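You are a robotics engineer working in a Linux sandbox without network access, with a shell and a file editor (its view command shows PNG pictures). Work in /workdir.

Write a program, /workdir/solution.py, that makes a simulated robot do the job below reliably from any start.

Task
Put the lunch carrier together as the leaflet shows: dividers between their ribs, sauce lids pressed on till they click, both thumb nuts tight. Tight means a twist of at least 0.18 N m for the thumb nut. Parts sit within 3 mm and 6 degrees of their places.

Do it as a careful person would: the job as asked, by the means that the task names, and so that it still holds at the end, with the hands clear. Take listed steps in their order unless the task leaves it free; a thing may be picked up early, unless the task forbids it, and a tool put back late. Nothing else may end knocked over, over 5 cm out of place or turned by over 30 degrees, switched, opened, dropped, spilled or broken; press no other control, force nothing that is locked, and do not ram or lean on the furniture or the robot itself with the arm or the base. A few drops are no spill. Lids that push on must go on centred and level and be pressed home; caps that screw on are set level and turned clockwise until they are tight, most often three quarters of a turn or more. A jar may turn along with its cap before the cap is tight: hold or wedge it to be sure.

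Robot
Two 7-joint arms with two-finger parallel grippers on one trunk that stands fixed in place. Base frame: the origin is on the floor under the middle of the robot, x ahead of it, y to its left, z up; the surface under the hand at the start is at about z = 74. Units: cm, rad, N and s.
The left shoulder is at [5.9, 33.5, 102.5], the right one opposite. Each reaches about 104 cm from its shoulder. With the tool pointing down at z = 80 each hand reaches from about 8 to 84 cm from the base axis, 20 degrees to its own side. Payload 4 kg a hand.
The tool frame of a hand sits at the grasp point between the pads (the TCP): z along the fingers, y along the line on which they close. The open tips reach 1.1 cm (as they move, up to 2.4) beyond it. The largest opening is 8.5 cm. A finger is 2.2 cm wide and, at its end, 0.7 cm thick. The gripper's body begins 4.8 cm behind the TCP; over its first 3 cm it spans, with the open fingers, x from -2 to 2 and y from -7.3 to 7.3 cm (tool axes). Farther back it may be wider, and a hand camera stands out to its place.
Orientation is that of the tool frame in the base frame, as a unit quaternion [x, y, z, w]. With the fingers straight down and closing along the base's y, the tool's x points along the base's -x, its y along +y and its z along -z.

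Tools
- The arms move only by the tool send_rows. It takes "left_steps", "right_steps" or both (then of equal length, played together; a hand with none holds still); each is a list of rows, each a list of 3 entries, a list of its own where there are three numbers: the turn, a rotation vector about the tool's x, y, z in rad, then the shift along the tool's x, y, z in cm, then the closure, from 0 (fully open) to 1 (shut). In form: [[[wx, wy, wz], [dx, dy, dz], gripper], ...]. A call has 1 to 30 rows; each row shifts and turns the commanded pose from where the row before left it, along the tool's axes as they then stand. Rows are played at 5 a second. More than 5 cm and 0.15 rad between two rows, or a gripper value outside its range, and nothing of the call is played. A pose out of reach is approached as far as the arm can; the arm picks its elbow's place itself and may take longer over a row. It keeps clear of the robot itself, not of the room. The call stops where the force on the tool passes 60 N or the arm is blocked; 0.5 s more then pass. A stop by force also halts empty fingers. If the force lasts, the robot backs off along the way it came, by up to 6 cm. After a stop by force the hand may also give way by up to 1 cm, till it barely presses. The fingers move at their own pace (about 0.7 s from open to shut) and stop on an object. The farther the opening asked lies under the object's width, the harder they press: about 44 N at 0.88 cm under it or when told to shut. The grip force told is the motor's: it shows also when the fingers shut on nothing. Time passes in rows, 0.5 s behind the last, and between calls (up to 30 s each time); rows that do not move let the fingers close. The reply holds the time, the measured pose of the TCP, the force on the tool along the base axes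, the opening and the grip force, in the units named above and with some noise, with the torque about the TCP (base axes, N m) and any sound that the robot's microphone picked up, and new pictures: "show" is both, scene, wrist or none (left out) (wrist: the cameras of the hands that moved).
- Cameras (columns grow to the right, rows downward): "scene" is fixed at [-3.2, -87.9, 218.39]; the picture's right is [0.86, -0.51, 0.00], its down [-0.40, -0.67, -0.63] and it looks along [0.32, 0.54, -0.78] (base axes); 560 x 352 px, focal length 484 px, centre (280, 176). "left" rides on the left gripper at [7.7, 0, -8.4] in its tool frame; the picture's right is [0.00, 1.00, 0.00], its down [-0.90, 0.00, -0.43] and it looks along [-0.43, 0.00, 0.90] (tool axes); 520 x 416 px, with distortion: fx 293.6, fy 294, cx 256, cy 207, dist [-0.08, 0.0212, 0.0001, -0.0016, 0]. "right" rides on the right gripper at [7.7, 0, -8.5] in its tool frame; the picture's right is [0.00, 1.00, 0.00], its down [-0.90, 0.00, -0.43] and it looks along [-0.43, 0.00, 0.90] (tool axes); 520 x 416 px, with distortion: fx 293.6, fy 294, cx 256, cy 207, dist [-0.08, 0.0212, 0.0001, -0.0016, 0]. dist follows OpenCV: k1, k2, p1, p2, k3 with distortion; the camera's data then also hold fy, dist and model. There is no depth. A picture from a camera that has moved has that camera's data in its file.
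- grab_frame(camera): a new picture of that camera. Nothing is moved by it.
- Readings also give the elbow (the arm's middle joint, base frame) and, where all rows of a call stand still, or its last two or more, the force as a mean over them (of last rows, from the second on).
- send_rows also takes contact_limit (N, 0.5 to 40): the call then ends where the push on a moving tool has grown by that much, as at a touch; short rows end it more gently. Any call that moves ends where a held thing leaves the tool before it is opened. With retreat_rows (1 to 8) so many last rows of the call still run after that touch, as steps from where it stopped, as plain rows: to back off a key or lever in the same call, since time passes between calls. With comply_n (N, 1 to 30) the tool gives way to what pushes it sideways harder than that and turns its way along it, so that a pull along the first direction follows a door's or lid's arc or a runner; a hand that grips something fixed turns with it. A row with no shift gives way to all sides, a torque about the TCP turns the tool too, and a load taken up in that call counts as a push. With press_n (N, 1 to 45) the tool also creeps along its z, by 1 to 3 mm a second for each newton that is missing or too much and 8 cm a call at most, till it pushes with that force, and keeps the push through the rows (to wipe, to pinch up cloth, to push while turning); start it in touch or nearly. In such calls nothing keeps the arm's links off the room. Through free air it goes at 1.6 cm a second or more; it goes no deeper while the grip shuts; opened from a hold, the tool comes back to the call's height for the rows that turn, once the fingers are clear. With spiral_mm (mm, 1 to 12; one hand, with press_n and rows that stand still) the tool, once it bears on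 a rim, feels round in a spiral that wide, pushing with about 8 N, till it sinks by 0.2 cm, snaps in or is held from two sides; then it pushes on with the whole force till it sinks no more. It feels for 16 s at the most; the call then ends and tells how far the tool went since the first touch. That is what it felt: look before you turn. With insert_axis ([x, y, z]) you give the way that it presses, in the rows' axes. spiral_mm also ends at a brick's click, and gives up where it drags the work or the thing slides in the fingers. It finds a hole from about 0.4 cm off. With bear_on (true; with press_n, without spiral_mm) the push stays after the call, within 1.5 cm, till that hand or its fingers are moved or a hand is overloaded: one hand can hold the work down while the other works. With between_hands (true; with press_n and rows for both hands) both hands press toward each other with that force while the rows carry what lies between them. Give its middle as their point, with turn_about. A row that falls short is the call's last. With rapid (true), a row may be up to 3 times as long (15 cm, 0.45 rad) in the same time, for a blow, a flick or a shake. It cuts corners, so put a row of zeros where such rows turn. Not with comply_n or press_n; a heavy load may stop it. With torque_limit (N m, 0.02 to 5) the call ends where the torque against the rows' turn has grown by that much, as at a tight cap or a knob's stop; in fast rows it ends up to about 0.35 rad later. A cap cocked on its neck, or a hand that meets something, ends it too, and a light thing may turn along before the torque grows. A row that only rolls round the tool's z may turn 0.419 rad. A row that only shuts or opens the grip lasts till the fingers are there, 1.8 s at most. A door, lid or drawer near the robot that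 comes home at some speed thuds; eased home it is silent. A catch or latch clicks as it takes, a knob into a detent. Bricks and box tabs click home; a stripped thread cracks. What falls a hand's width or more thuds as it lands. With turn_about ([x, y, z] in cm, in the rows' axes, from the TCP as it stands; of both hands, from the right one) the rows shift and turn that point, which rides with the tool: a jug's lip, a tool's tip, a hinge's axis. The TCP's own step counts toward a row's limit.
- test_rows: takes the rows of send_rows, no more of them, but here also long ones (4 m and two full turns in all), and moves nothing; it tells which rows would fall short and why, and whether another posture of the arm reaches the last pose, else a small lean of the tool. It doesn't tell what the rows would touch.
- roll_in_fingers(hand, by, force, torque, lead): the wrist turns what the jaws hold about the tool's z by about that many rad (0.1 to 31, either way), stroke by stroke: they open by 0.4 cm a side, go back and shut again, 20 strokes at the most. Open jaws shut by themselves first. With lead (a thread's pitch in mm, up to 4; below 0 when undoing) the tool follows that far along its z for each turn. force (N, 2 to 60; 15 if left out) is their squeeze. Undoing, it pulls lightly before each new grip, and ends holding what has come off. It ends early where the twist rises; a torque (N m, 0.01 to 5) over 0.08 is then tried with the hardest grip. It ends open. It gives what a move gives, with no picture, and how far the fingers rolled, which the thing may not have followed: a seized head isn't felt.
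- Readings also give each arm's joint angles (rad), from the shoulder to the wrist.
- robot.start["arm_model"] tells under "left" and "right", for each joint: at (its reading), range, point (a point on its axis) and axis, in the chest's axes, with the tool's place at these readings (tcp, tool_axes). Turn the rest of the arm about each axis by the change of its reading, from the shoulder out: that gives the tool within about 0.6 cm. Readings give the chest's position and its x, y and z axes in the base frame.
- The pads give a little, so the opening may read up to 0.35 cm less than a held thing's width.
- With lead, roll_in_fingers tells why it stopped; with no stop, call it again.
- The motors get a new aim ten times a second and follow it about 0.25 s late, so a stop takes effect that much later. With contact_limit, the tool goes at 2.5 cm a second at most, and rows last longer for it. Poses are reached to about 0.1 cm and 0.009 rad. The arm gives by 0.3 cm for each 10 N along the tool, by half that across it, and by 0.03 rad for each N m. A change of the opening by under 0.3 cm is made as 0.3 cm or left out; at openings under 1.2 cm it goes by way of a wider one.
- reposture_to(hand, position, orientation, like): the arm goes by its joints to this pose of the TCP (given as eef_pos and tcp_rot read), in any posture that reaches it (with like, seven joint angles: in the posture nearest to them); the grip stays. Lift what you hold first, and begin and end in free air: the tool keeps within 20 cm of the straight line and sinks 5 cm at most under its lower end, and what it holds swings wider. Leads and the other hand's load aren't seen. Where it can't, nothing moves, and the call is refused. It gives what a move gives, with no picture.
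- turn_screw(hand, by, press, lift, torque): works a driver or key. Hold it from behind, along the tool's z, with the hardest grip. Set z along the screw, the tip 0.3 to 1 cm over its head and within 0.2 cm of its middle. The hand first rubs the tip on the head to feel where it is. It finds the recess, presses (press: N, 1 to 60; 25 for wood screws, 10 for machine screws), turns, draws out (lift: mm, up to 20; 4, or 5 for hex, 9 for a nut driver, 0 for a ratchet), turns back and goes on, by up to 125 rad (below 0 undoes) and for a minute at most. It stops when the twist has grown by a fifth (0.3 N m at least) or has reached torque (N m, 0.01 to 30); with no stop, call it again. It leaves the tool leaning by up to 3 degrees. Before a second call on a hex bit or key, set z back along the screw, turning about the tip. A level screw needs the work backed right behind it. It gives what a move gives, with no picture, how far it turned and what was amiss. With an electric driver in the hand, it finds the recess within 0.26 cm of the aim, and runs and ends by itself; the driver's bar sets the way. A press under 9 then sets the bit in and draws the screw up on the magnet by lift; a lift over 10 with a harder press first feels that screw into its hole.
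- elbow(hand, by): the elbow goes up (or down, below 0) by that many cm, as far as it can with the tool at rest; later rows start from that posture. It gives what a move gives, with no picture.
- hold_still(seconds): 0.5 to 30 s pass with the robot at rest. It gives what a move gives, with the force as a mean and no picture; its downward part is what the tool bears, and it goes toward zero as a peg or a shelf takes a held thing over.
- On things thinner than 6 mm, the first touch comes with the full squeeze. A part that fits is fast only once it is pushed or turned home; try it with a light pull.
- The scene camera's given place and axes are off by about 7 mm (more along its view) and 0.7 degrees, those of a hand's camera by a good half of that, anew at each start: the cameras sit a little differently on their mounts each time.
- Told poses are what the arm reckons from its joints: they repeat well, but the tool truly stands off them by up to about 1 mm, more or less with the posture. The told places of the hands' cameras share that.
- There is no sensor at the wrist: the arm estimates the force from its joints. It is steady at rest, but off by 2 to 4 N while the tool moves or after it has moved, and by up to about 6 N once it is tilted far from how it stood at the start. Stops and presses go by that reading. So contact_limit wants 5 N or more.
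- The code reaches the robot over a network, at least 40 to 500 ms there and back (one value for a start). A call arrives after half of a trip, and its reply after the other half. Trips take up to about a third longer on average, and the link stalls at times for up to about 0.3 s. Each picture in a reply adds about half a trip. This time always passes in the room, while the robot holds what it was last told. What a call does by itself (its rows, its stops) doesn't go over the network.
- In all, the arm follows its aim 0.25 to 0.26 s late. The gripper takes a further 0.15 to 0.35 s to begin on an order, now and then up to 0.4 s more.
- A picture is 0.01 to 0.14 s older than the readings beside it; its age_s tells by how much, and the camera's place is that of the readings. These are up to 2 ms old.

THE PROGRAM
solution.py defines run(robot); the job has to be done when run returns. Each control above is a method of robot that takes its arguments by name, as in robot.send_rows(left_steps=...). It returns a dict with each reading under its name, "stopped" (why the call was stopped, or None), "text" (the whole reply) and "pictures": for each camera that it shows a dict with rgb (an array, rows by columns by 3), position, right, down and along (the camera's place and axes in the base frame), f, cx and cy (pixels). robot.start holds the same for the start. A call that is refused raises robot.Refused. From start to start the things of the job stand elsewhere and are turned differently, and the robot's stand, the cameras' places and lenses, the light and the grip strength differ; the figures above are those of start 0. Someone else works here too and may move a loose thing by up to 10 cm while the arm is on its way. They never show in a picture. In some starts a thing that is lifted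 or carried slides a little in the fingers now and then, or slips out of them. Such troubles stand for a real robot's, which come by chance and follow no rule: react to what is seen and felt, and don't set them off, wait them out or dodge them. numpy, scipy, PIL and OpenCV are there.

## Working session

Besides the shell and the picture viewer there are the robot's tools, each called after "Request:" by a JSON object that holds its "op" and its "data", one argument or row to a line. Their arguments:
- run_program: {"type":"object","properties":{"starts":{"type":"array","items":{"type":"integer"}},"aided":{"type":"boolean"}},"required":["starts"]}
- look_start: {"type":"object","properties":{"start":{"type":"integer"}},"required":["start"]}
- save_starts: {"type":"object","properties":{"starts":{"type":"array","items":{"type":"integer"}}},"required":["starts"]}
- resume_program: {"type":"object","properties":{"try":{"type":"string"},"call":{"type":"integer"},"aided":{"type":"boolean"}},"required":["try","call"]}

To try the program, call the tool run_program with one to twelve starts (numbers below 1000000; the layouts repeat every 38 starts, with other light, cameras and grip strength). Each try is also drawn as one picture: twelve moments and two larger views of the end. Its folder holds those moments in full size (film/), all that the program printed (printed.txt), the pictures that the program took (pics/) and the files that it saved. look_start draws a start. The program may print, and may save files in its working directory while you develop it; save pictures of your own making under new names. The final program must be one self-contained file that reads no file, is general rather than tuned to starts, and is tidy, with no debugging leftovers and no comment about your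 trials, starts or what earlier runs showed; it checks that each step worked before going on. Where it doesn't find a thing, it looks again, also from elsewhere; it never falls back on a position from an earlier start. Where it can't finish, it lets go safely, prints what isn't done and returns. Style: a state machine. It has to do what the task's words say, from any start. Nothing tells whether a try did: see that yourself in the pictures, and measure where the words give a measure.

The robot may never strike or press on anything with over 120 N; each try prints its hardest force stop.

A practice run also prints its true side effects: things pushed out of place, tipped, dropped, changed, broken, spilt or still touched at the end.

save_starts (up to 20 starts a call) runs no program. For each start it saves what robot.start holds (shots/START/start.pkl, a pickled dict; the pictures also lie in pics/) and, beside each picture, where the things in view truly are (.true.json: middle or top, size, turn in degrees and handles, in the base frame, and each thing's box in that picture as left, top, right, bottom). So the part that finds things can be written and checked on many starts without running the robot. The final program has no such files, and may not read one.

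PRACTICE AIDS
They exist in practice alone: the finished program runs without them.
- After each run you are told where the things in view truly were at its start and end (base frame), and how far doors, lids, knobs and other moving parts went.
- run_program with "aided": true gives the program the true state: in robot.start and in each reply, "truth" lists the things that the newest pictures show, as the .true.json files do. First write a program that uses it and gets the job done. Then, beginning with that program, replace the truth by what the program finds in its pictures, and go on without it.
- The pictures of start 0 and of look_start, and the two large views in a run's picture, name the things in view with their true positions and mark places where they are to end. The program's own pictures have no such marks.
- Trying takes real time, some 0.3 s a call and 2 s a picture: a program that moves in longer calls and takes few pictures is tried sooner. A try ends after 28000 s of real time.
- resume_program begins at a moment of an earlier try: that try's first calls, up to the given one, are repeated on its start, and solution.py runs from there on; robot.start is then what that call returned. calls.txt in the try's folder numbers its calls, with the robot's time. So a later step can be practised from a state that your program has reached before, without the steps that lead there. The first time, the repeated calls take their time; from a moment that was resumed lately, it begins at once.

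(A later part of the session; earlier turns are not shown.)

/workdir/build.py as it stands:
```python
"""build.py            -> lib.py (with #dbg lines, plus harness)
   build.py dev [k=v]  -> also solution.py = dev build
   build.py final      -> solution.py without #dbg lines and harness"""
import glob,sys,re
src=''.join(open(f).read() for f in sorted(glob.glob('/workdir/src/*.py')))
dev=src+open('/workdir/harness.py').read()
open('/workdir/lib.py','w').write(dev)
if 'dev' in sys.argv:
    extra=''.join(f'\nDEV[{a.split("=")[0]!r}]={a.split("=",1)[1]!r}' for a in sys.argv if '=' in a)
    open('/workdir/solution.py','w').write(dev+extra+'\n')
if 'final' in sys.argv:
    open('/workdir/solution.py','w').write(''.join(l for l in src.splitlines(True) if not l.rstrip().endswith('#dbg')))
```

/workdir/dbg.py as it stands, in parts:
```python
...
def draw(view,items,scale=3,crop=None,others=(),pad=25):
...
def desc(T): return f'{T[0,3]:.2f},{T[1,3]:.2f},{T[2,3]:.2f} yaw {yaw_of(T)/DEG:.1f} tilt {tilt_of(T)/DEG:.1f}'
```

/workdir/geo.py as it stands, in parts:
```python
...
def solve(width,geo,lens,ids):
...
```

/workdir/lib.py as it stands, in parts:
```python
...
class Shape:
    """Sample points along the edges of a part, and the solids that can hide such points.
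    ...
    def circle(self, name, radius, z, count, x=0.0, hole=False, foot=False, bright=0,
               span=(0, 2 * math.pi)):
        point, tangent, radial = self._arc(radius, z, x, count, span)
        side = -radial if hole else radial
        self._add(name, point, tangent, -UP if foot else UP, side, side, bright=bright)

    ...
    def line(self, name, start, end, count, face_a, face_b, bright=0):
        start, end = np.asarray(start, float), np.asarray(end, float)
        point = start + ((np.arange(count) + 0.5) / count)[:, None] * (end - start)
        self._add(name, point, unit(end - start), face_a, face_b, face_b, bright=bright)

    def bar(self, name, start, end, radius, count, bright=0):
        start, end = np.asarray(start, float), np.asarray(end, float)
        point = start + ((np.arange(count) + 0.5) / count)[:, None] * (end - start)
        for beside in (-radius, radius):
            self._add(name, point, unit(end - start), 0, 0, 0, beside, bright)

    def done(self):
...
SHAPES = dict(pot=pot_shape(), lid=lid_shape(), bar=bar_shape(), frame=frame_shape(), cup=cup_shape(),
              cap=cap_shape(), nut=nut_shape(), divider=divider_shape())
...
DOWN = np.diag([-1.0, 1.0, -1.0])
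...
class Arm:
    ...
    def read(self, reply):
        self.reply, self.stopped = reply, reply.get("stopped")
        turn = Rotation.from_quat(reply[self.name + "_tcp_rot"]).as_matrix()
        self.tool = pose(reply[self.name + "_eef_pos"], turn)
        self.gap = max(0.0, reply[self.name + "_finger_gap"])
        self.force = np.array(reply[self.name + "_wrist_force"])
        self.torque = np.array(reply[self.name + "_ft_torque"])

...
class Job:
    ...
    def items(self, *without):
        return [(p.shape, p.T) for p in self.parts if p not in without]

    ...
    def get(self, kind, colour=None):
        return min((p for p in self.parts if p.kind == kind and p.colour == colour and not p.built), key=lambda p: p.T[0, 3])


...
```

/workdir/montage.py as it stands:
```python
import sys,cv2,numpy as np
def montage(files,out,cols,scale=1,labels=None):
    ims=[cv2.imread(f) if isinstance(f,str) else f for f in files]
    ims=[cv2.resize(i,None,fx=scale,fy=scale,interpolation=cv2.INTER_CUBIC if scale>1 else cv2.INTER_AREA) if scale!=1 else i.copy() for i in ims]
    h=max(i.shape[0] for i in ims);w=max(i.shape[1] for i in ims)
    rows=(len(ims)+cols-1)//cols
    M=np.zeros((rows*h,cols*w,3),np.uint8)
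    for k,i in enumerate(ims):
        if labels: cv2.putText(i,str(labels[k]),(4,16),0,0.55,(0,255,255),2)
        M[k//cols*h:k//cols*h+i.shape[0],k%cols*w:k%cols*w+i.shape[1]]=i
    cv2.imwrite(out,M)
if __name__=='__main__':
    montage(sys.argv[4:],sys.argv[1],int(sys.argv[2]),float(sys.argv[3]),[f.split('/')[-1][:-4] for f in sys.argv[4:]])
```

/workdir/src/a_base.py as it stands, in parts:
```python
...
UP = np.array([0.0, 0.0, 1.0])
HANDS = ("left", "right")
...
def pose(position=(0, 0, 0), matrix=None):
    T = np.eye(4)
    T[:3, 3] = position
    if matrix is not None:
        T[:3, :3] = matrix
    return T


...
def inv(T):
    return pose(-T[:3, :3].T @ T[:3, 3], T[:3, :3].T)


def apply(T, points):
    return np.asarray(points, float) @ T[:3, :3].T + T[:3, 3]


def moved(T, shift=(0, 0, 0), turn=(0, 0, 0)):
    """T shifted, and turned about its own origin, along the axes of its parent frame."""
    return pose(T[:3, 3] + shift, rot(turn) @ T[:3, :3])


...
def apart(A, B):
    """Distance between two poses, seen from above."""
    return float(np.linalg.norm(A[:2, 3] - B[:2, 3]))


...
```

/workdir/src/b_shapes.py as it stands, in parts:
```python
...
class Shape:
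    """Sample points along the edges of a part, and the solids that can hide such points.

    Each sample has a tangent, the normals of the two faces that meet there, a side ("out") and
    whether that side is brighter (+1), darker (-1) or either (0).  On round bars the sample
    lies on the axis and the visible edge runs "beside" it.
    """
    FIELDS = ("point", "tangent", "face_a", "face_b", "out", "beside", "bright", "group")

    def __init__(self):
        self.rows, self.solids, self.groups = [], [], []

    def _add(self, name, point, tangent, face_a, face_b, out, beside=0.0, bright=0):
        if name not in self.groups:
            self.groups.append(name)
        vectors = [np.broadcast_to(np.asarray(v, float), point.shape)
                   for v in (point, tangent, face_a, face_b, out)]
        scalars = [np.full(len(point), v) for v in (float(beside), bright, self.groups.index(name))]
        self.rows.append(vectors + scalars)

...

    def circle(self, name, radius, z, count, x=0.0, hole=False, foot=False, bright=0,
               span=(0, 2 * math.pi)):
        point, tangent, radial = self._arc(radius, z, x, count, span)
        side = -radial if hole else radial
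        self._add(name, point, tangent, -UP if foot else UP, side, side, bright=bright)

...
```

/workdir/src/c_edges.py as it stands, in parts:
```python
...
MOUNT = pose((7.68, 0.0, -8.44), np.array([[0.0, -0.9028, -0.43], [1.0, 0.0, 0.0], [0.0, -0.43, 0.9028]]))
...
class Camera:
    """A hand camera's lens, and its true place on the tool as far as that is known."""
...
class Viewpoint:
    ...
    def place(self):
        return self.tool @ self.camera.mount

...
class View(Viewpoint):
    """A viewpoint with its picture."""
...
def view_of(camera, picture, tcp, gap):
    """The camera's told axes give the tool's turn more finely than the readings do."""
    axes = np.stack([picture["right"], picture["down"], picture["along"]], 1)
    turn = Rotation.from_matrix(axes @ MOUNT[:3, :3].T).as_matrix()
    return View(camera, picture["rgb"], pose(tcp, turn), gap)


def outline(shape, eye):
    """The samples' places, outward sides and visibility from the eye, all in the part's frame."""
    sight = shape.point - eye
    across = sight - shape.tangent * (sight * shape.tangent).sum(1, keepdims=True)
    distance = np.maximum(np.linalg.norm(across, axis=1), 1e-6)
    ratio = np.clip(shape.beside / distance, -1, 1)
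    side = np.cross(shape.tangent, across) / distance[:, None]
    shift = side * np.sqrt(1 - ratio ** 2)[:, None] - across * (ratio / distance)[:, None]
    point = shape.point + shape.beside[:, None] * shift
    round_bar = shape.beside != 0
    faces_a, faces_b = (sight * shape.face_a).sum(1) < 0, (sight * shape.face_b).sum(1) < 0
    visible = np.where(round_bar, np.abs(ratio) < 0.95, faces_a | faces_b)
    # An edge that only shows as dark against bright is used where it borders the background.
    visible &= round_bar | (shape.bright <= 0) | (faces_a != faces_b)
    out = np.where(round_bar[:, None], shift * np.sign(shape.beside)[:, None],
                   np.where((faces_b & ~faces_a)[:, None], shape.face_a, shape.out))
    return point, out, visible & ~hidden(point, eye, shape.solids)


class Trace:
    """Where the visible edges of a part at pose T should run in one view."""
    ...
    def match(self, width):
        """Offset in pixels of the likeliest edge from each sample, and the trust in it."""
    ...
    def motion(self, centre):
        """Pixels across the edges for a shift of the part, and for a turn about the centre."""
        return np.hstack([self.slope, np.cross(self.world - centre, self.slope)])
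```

View /workdir/runs/009_start10/film.png

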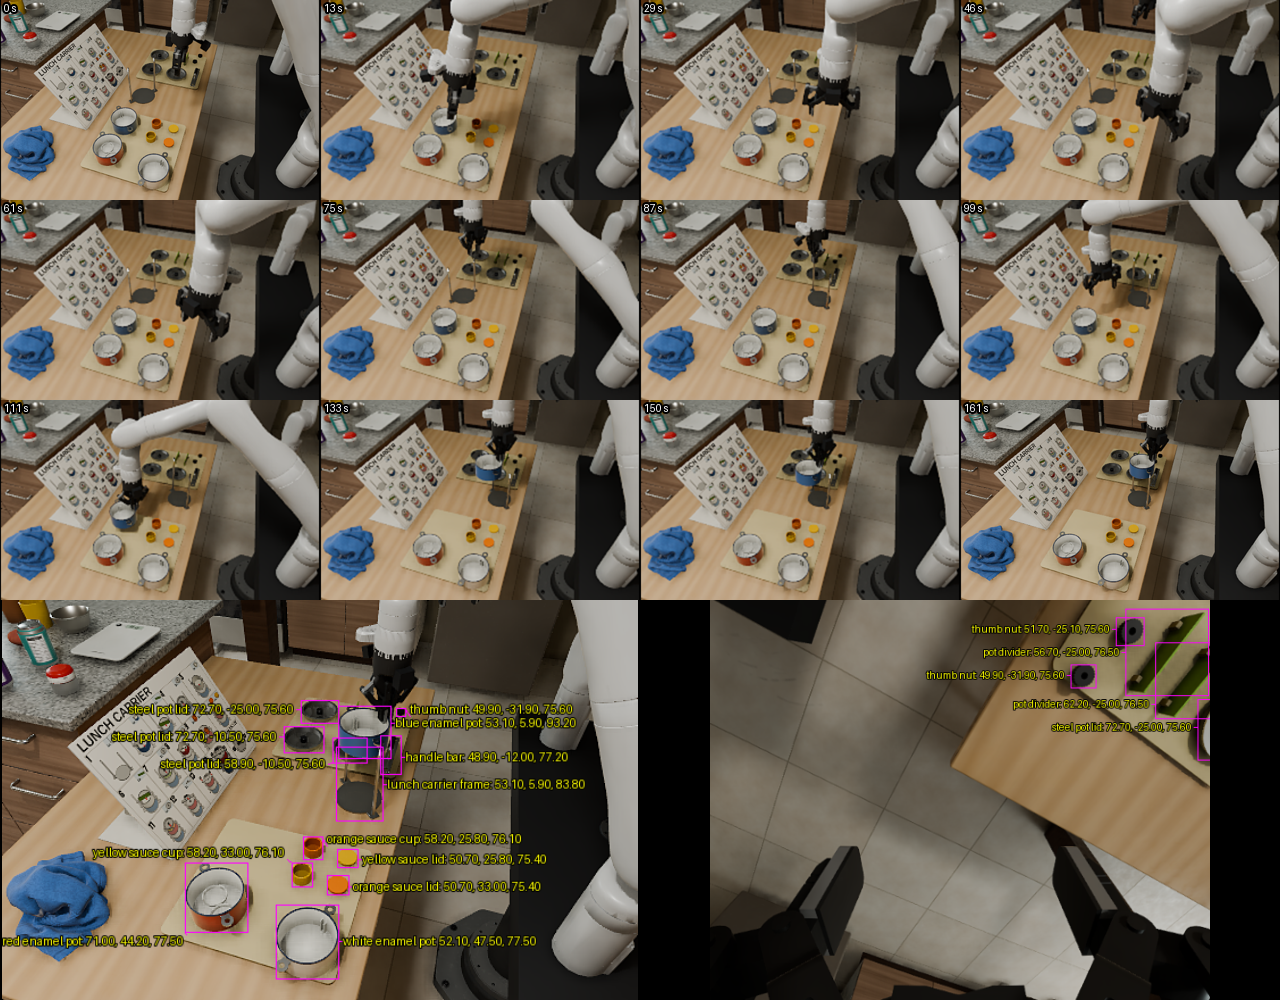

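```bash
cd /workdir && cat > fits.py <<'E'
from dbg import *
import sys,glob,os,json
def rd(f):
    out=[]
    with open(f,'rb') as h:
        while True:
            try: out.append(pickle.load(h))
            except EOFError: return out
class Run:
    def __init__(s,d):
        s.d=d=glob.glob(f'/workdir/runs/{d}*')[0]; s.meta={}
        for m in rd(d+'/views.pk'): s.meta[(m['call'],m['hand'])]=m
        s.bycall={k[0]:m for k,m in s.meta.items()}
        s.fits=rd(d+'/fits.pk') if os.path.exists(d+'/fits.pk') else []
        s.files={}
        s.lens={h:json.load(open(f'/workdir/shots/0/pics/000_{h}.json')) for h in HANDS}
    def file(s,call,hand):
        m=s.meta[(call,hand)]
        if not s.files:
            for f in glob.glob(s.d+'/pics/*.json'):
                if 'scene' in f or 'true' in f: continue
                s.files[f[:-5]+'.png']=np.array(json.load(open(f))['position'])
        f=f'{s.d}/pics/{call:03d}_{hand}.png'
        want=(m['tool']@MOUNT)[:3,3]
        if f in s.files and np.linalg.norm(s.files[f]-want)<.4: return f
        c=[f for f in s.files if hand in f and np.linalg.norm(s.files[f]-want)<.3]
        return min(c,key=lambda f:abs(int(os.path.basename(f).split('_')[0])-call))
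    def view(s,call,hand=None,camera=None):
        m=s.meta[(call,hand)] if hand else s.bycall[call]
        rgb=cv2.imread(s.file(call,m['hand']))[:,:,::-1].copy()
        if camera is None:
            camera=Camera(dict(s.lens[m['hand']],rgb=rgb)); camera.mount=m['mount'].copy()
        v=View(camera,rgb,m['tool'],m['gap']); v.call=call; v.truth=m['truth']; v.hand=m['hand']; return v
    def unpack(s,f):
        vs=[]
        for c,load in f['views']:
            v=s.view(c); v.load=[(SHAPES[k],P) for k,P in load]; vs.append(v)
        return vs,SHAPES[f['kind']],f['T'],[(SHAPES[k],P) for k,P in f['others']]
if __name__=='__main__':
    r=Run(sys.argv[1]); ims=[];lab=[]; crop=int(os.environ.get('CROP',0))
    for a in sys.argv[2:]:
        call,_,kind=a.partition(':'); fs=[f for f in r.fits if f['call']==int(call) and kind in f['kind']]
        if not fs or kind=='raw':
            im=cv2.resize(r.view(int(call)).rgb[:,:,::-1],None,fx=1.5,fy=1.5,interpolation=cv2.INTER_CUBIC); ims.append(im); lab.append(a); continue
        for f in fs:
            vs,sh,T,o=r.unpack(f)
            for v in (vs if os.environ.get('ALL') else vs[-1:]):
                im=draw(v,[(sh,T)],3,crop or None,o); ims.append(im if crop else cv2.resize(im,None,fx=.5,fy=.5,interpolation=cv2.INTER_AREA)); lab.append(f"{v.call} {f['kind']}")
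    montage(ims,'/workdir/v/m.png',int(os.environ.get('COLS',2)),1,lab)
E
OMP_NUM_THREADS=1 python fits.py 009_start10 50 52 76; ls runs/009_start10/pics | tail -4
```

```text
096_left.json
096_left.png
098_left.json
098_left.png
```

View /workdir/v/m.png

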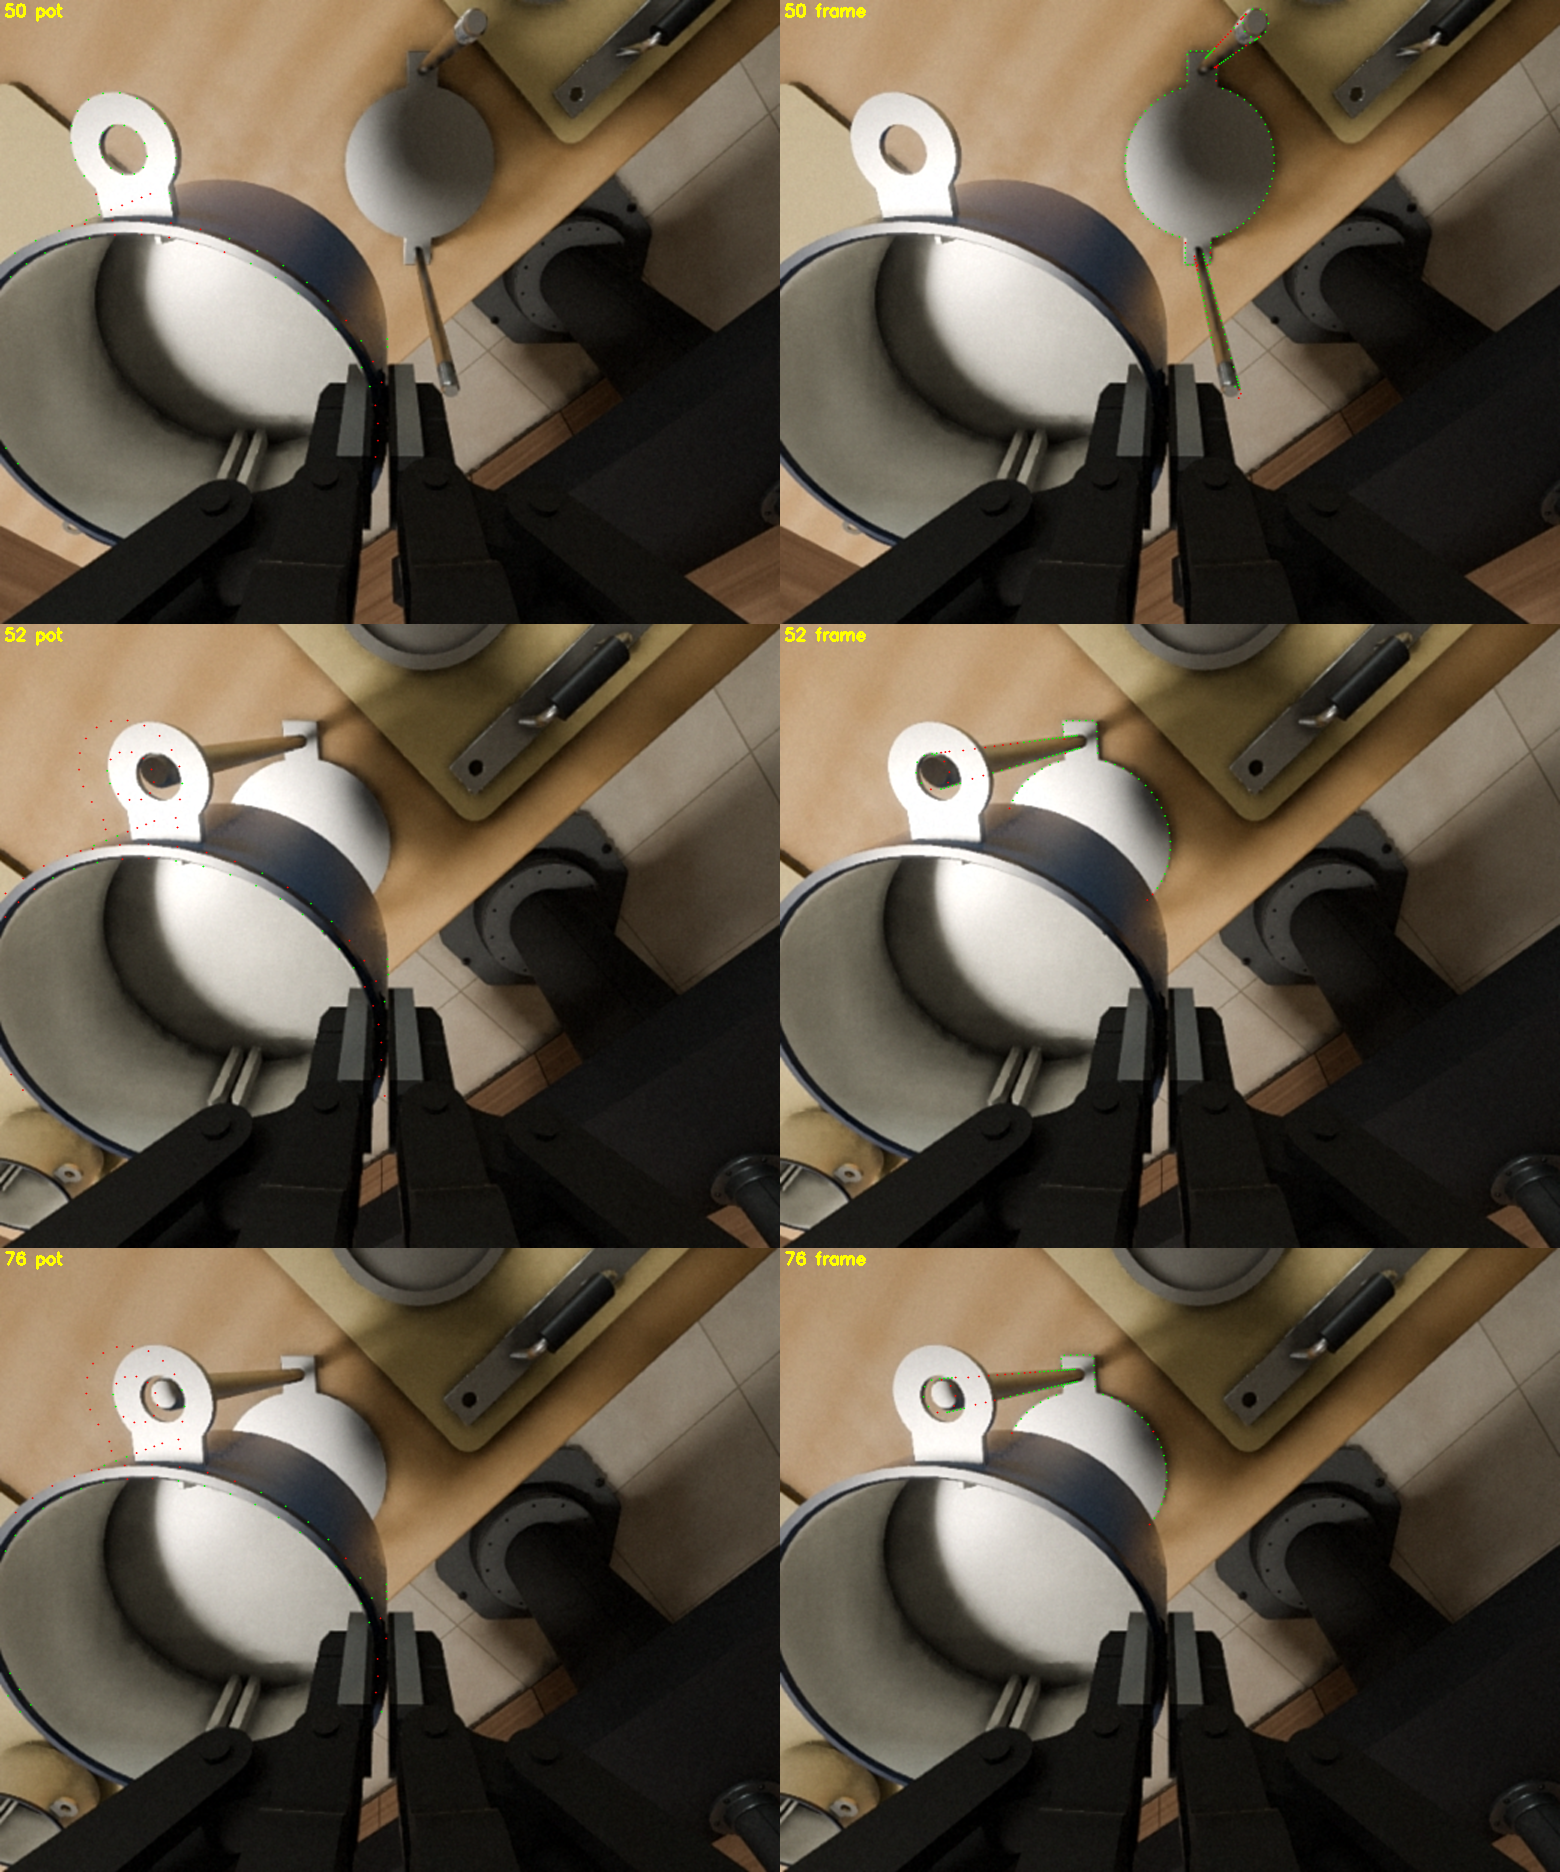

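```bash
cd /workdir && cat > t.py <<'E'
from fits import *
a=Run('009_start10').view(50).rgb; b=Run('009_start0').view(48).rgb;c=Run('009_start0').view(50).rgb;d=Run('009_start0').view(52).rgb
ims=[cv2.resize(i[50:300,0:270,::-1],None,fx=3,fy=3,interpolation=cv2.INTER_CUBIC) for i in (a,b,c,d)]
montage(ims,'v/m.png',2)
E
python t.py
```

```text
(no output)
```

View /workdir/v/m.png

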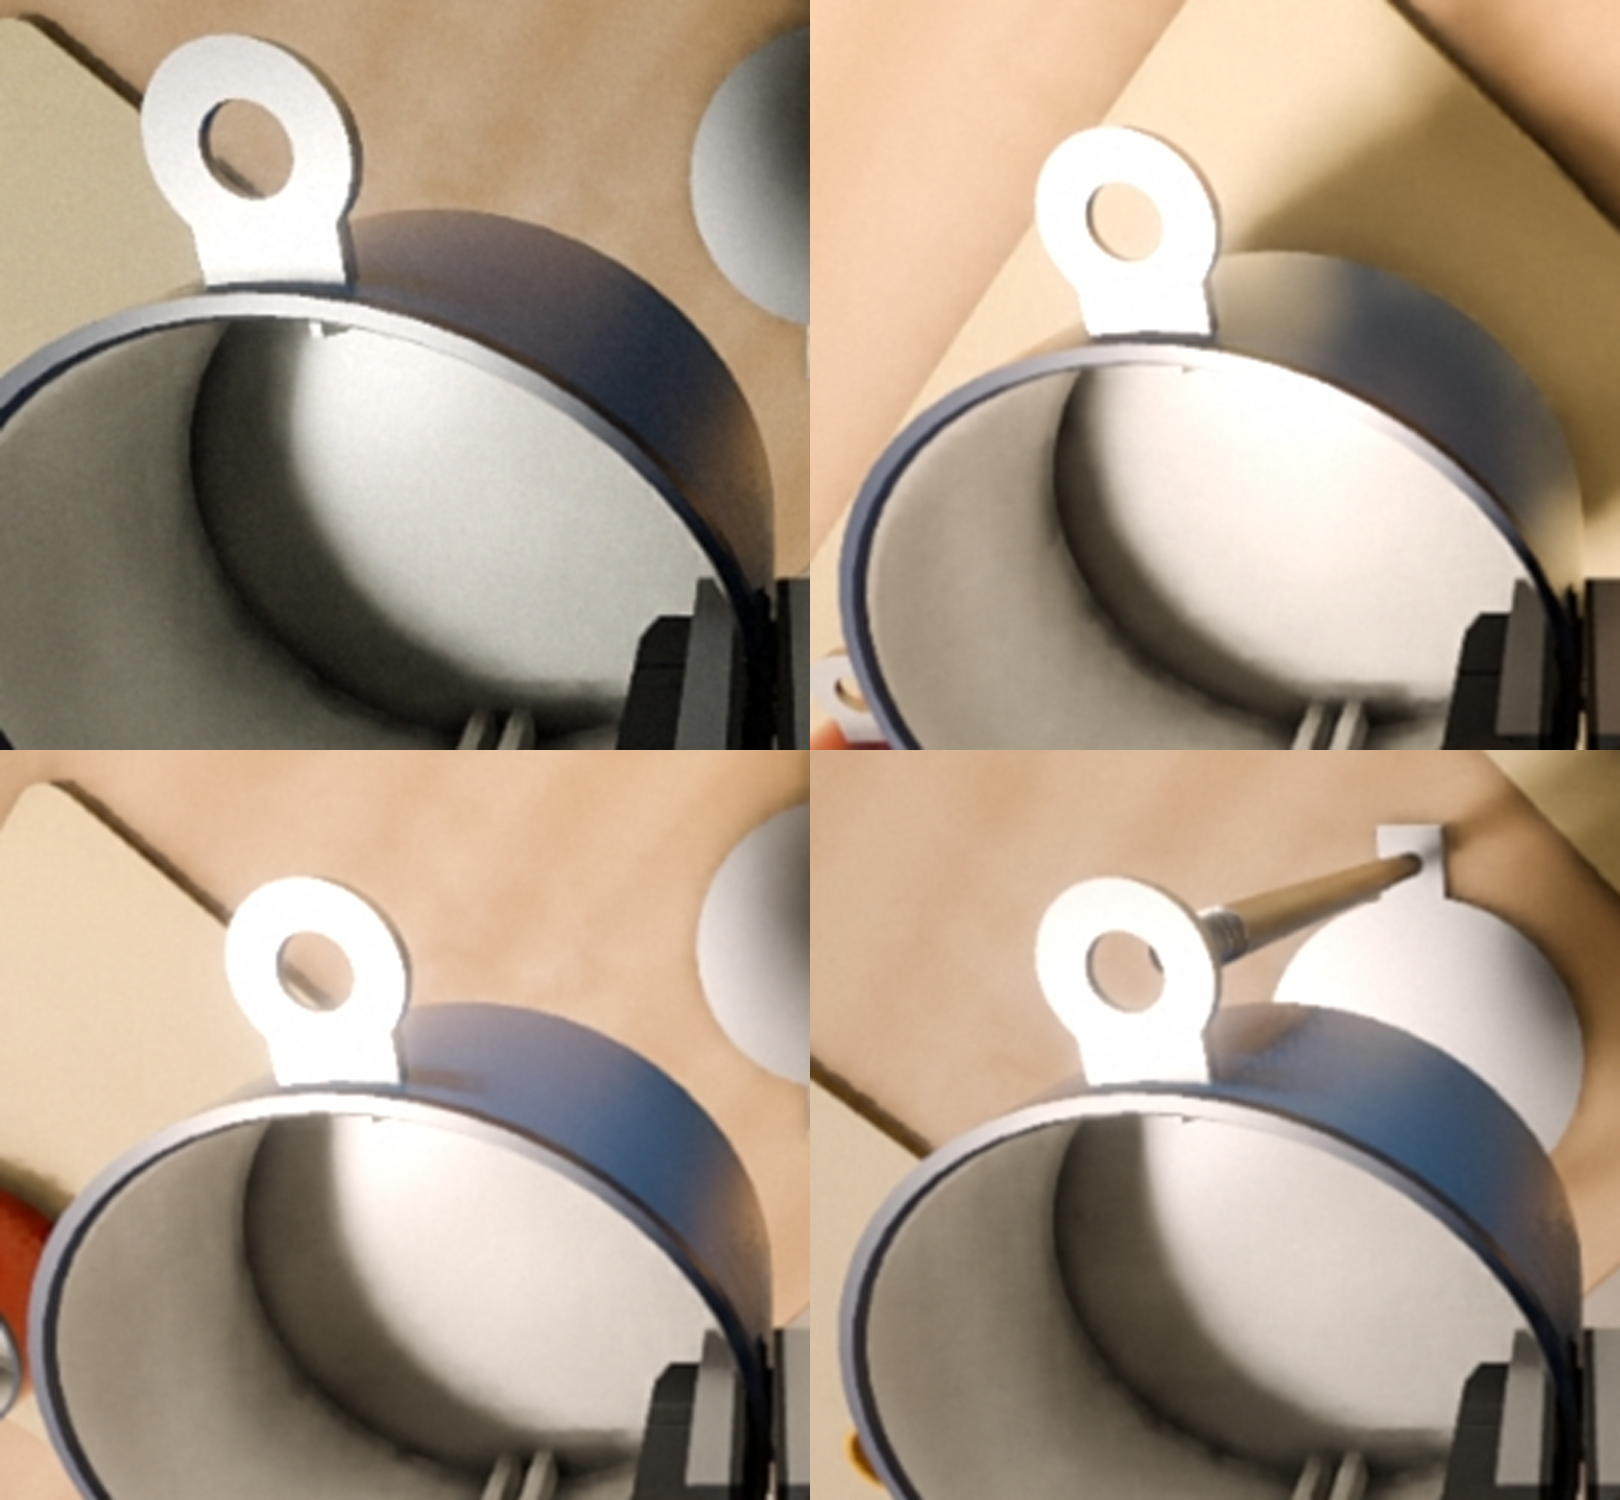

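```bash
cd /workdir && cat > gfit.py <<'E'
from fits import *
def d0views():
    V=pickle.load(open('/workdir/d0.pkl','rb')); cal=pickle.load(open('/workdir/geo.pkl','rb'))
    cams={h:Camera(V[0 if h=='left' else -1]) for h in HANDS}
    for h in HANDS: cams[h].mount=cal[2][h][0]
    return [view_of(cams[v['hand']],v,v['tcp'],v['gap']) for v in V],cal[1]
def gfit(make,P,groups,widths=(2,2,1.5,1.5,1,1,1,1,1,1),fixed=()):
    """groups: list of [views,T,others,zfixed]"""
    keys=[k for k in P if k not in fixed]; n=len(keys)+6*len(groups)
    for width in widths:
        S=make(P); alt={k:make(dict(P,**{k:P[k]+.01})) for k in keys}
        H=np.diag([10.]*len(keys)+[1,1,1,10,10,10]*len(groups)); g=np.zeros(n); stat={}
        for gi,(views,T,others,zf) in enumerate(groups):
            o=len(keys)+6*gi
            if zf: H[o+2,o+2]=H[o+3,o+3]=H[o+4,o+4]=1e8
            for v in views:
                t=Trace(v,S,T,others)
                if len(t)<8: continue
                eye=apply(inv(T),v.place[:3,3]); p0=outline(S,eye)[0]
                idx=np.argmin(np.linalg.norm(apply(T,p0)[None]-t.world[:,None],axis=2),1)
                off,w=t.match(width); J=np.zeros((len(t),n)); J[:,o:o+6]=t.motion(T[:3,3])
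                for j,k in enumerate(keys): J[:,j]=(((outline(alt[k],eye)[0]-p0)[idx]@T[:3,:3].T)*t.slope).sum(1)/.01
                H+=J.T@(J*w[:,None]); g+=J.T@(w*off)
                for gr in set(t.group): stat.setdefault(gr,[]).extend(w[t.group==gr])
        x=np.linalg.solve(H,g)
        for j,k in enumerate(keys): P[k]+=x[j]
        for gi,G in enumerate(groups): o=len(keys)+6*gi; G[1]=moved(G[1],x[o:o+3],x[o+3:o+6])
    sd=np.sqrt(np.diag(np.linalg.inv(H)))
    print({k:f'{P[k]:.3f}±{sd[j]:.3f}' for j,k in enumerate(keys)}); print({str(k):(round(float(np.mean(v)),2),len(v)) for k,v in stat.items()})
    return make(P)
E
cat > t.py <<'E'
from gfit import *
def make(P):
    s=Shape()
    s.circle('ot',P['ro'],P['zt'],64); s.circle('it',P['ri'],P['zt'],64,hole=True)
    s.circle('il',P['ri'],P['zl'],64,hole=True,foot=True,bright=1); s.circle('ol',P['ro'],P['zl'],64,foot=True)
    for side, turn in ((1, 0.0), (-1, math.pi)):
        s.circle("ear", P['er'], P['ez'], 20, side * P['ex'], span=(turn - 2.2, turn + 2.2))
        s.circle("hole", P['eh'], P['ez'], 16, side * P['ex'], hole=True)
        for y in (-P['n'], P['n']):
            s.line("neck", (side * 5.45, y, P['ez']), (side * 5.85, y, P['ez']), 2, UP, np.sign(y) * Y)
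    s.bar("wall", (0, 0, 0.6), (0, 0, 4.8), P['w'], 8)
    s.circle('foot',P['f'],0,48,foot=True)
    s.solids += [("wall", 0.0, 5.15, 0.0, 5.4), ("disc", 0.0, 5.0, 0.1)]
    return s.done()
V,parts=d0views(); groups=[]
for k,T,n in parts:
    if k=='pot': groups.append([[v for v in V[:33] if apart(T,v.place)<22],T,[(SHAPES[kk],t) for kk,t,_ in parts if t is not T],True])
for rn,calls in (('009_start0',(48,50,52)),('009_start10',(48,50))):
    r=Run(rn)
    for f in r.fits:
        if f['call'] in calls and f['kind']=='pot':
            vs,sh,T,o=r.unpack(f); groups.append([vs,T,o,False])
P=dict(ro=5.3,ri=5.06,zt=5.45,zl=5.22,er=1.05,ez=4.88,ex=6.6,eh=.475,n=.78,w=5.25,f=5.25)
S=gfit(make,P,groups)
print([desc(inv(g[0][0].tool@pose(matrix=DOWN))@g[1]) for g in groups[3:]])
montage([draw(groups[3][0][0],[(S,groups[3][1])],3,800),draw(groups[7][0][0],[(S,groups[7][1])],3,800),draw(V[16],[(S,groups[2][1])],3,800),draw(V[13],[(S,groups[2][1])],3,800)],'v/m.png',2)
E
OMP_NUM_THREADS=1 python t.py
```

```text
{'ro': '5.307±0.002', 'ri': '5.010±0.002', 'zt': '5.359±0.004', 'zl': '5.332±0.006', 'er': '1.053±0.003', 'ez': '4.871±0.005', 'ex': '6.606±0.003', 'eh': '0.471±0.003', 'n': '0.780±0.006', 'w': '5.291±0.005', 'f': '5.256±0.005'}
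{'ot': (0.59, 2131), 'ol': (0.46, 752), 'hole': (0.58, 1026), 'ear': (0.62, 1261), 'neck': (0.51, 257), 'wall': (0.38, 483), 'il': (0.74, 1385), 'it': (0.61, 2164), 'foot': (0.48, 640)}
['-0.04,-5.06,-5.89 yaw -179.9 tilt 0.2', '-0.02,-5.11,-5.93 yaw -179.5 tilt 0.6', '-0.00,-5.12,-5.93 yaw -179.5 tilt 0.6', '-0.02,-5.08,-6.01 yaw 179.4 tilt 0.7', '-0.00,-5.13,-6.04 yaw -180.0 tilt 0.4']
```

View /workdir/v/m.png

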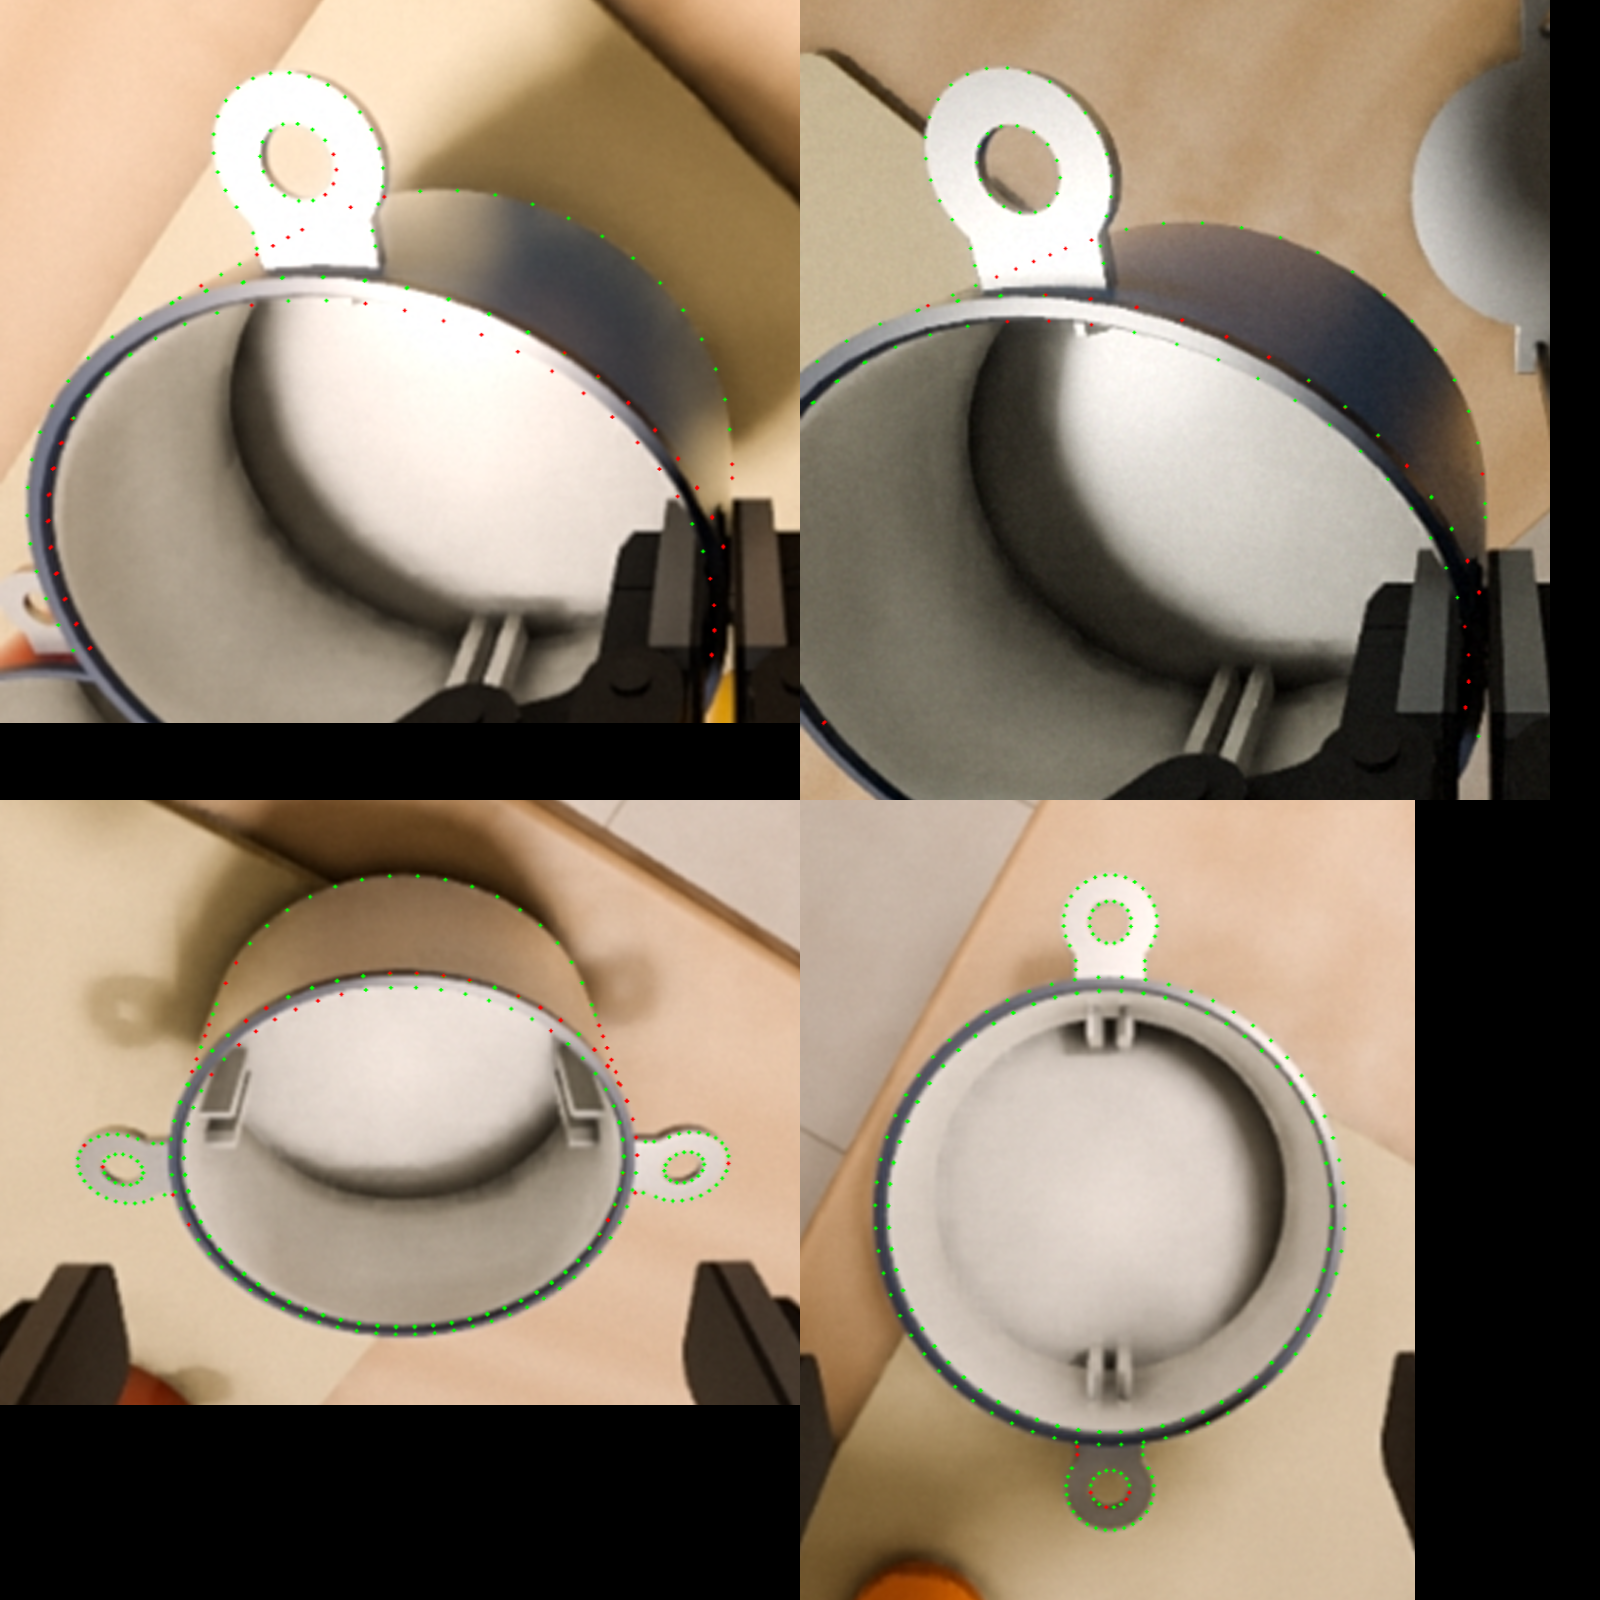

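```bash
cd /workdir && python - <<'E'
s=open('src/b_shapes.py').read()
s=s.replace('''    whether that side is brighter (+1), darker (-1) or either (0).  On round bars the sample
    lies on the axis and the visible edge runs "beside" it.
    """
    FIELDS = ("point", "tangent", "face_a", "face_b", "out", "beside", "bright", "group")
''','''    whether that side is brighter (+1), darker (-1) or either (0).  A "border" sample counts only
    where one of its faces is turned away.  On round bars the sample lies on the axis and the
    visible edge runs "beside" it.
    """
    FIELDS = ("point", "tangent", "face_a", "face_b", "out", "beside", "bright", "border", "group")
''')
s=s.replace("out, beside=0.0, bright=0):","out, beside=0.0, bright=0, border=False):").replace("(float(beside), bright, self.groups.index(name))","(float(beside), bright, border or bright > 0, self.groups.index(name))")
s=s.replace('''hole=False, foot=False, bright=0,
               span=(0, 2 * math.pi)):''','''hole=False, foot=False, bright=0, border=False,
               span=(0, 2 * math.pi)):''').replace("side, side, bright=bright)","side, side, bright=bright, border=border)")
open('src/b_shapes.py','w').write(s)
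s=open('src/c_edges.py').read()
s=s.replace('''    # An edge that only shows as dark against bright is used where it borders the background.
    visible &= round_bar | (shape.bright <= 0) | (faces_a != faces_b)''','''    visible &= round_bar | ~shape.border | (faces_a != faces_b)''')
open('src/c_edges.py','w').write(s)
s=open('t.py').read()
s=s.replace("s.circle('ot',P['ro'],P['zt'],64); s.circle('it',P['ri'],P['zt'],64,hole=True)","s.circle('ot',P['ro'],P['zt'],64,border=True); s.circle('it',P['ri'],P['zt'],64,hole=True,border=True)")
s=s.replace("P['zl'],64,foot=True)","P['zl'],64,foot=True,bright=1)").replace('("disc", 0.0, 5.0, 0.1)]','("disc", 0.0, 5.0, 0.1),("box",(5.2,-.9,4.72),(7.5,.9,4.8)),("box",(-7.5,-.9,4.72),(-5.2,.9,4.8))]').replace("zt=5.45,zl=5.22","zt=5.48,zl=5.25")
s=s.replace("S=gfit(make,P,groups)","S=gfit(make,P,groups,(3,3,2,2,1.5,1.5,1,1,1,1))")
open('t.py','w').write(s)
E
python build.py; OMP_NUM_THREADS=1 python t.py
```

```text
{'ro': '5.312±0.003', 'ri': '5.040±0.003', 'zt': '5.392±0.007', 'zl': '5.259±0.007', 'er': '1.055±0.003', 'ez': '4.871±0.005', 'ex': '6.604±0.003', 'eh': '0.472±0.003', 'n': '0.781±0.005', 'w': '5.293±0.005', 'f': '5.258±0.005'}
{'ear': (0.62, 1260), 'wall': (0.44, 411), 'il': (0.72, 1393), 'foot': (0.51, 602), 'hole': (0.58, 1026), 'ol': (0.34, 753), 'ot': (0.7, 1377), 'neck': (0.51, 257), 'it': (0.51, 780)}
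['-0.02,-5.08,-5.95 yaw -179.6 tilt 0.2', '0.01,-5.10,-5.97 yaw -179.5 tilt 0.3', '0.01,-5.11,-5.98 yaw -179.5 tilt 0.3', '-0.01,-5.10,-6.02 yaw 180.0 tilt 0.2', '0.01,-5.12,-6.03 yaw 180.0 tilt 0.2']
```

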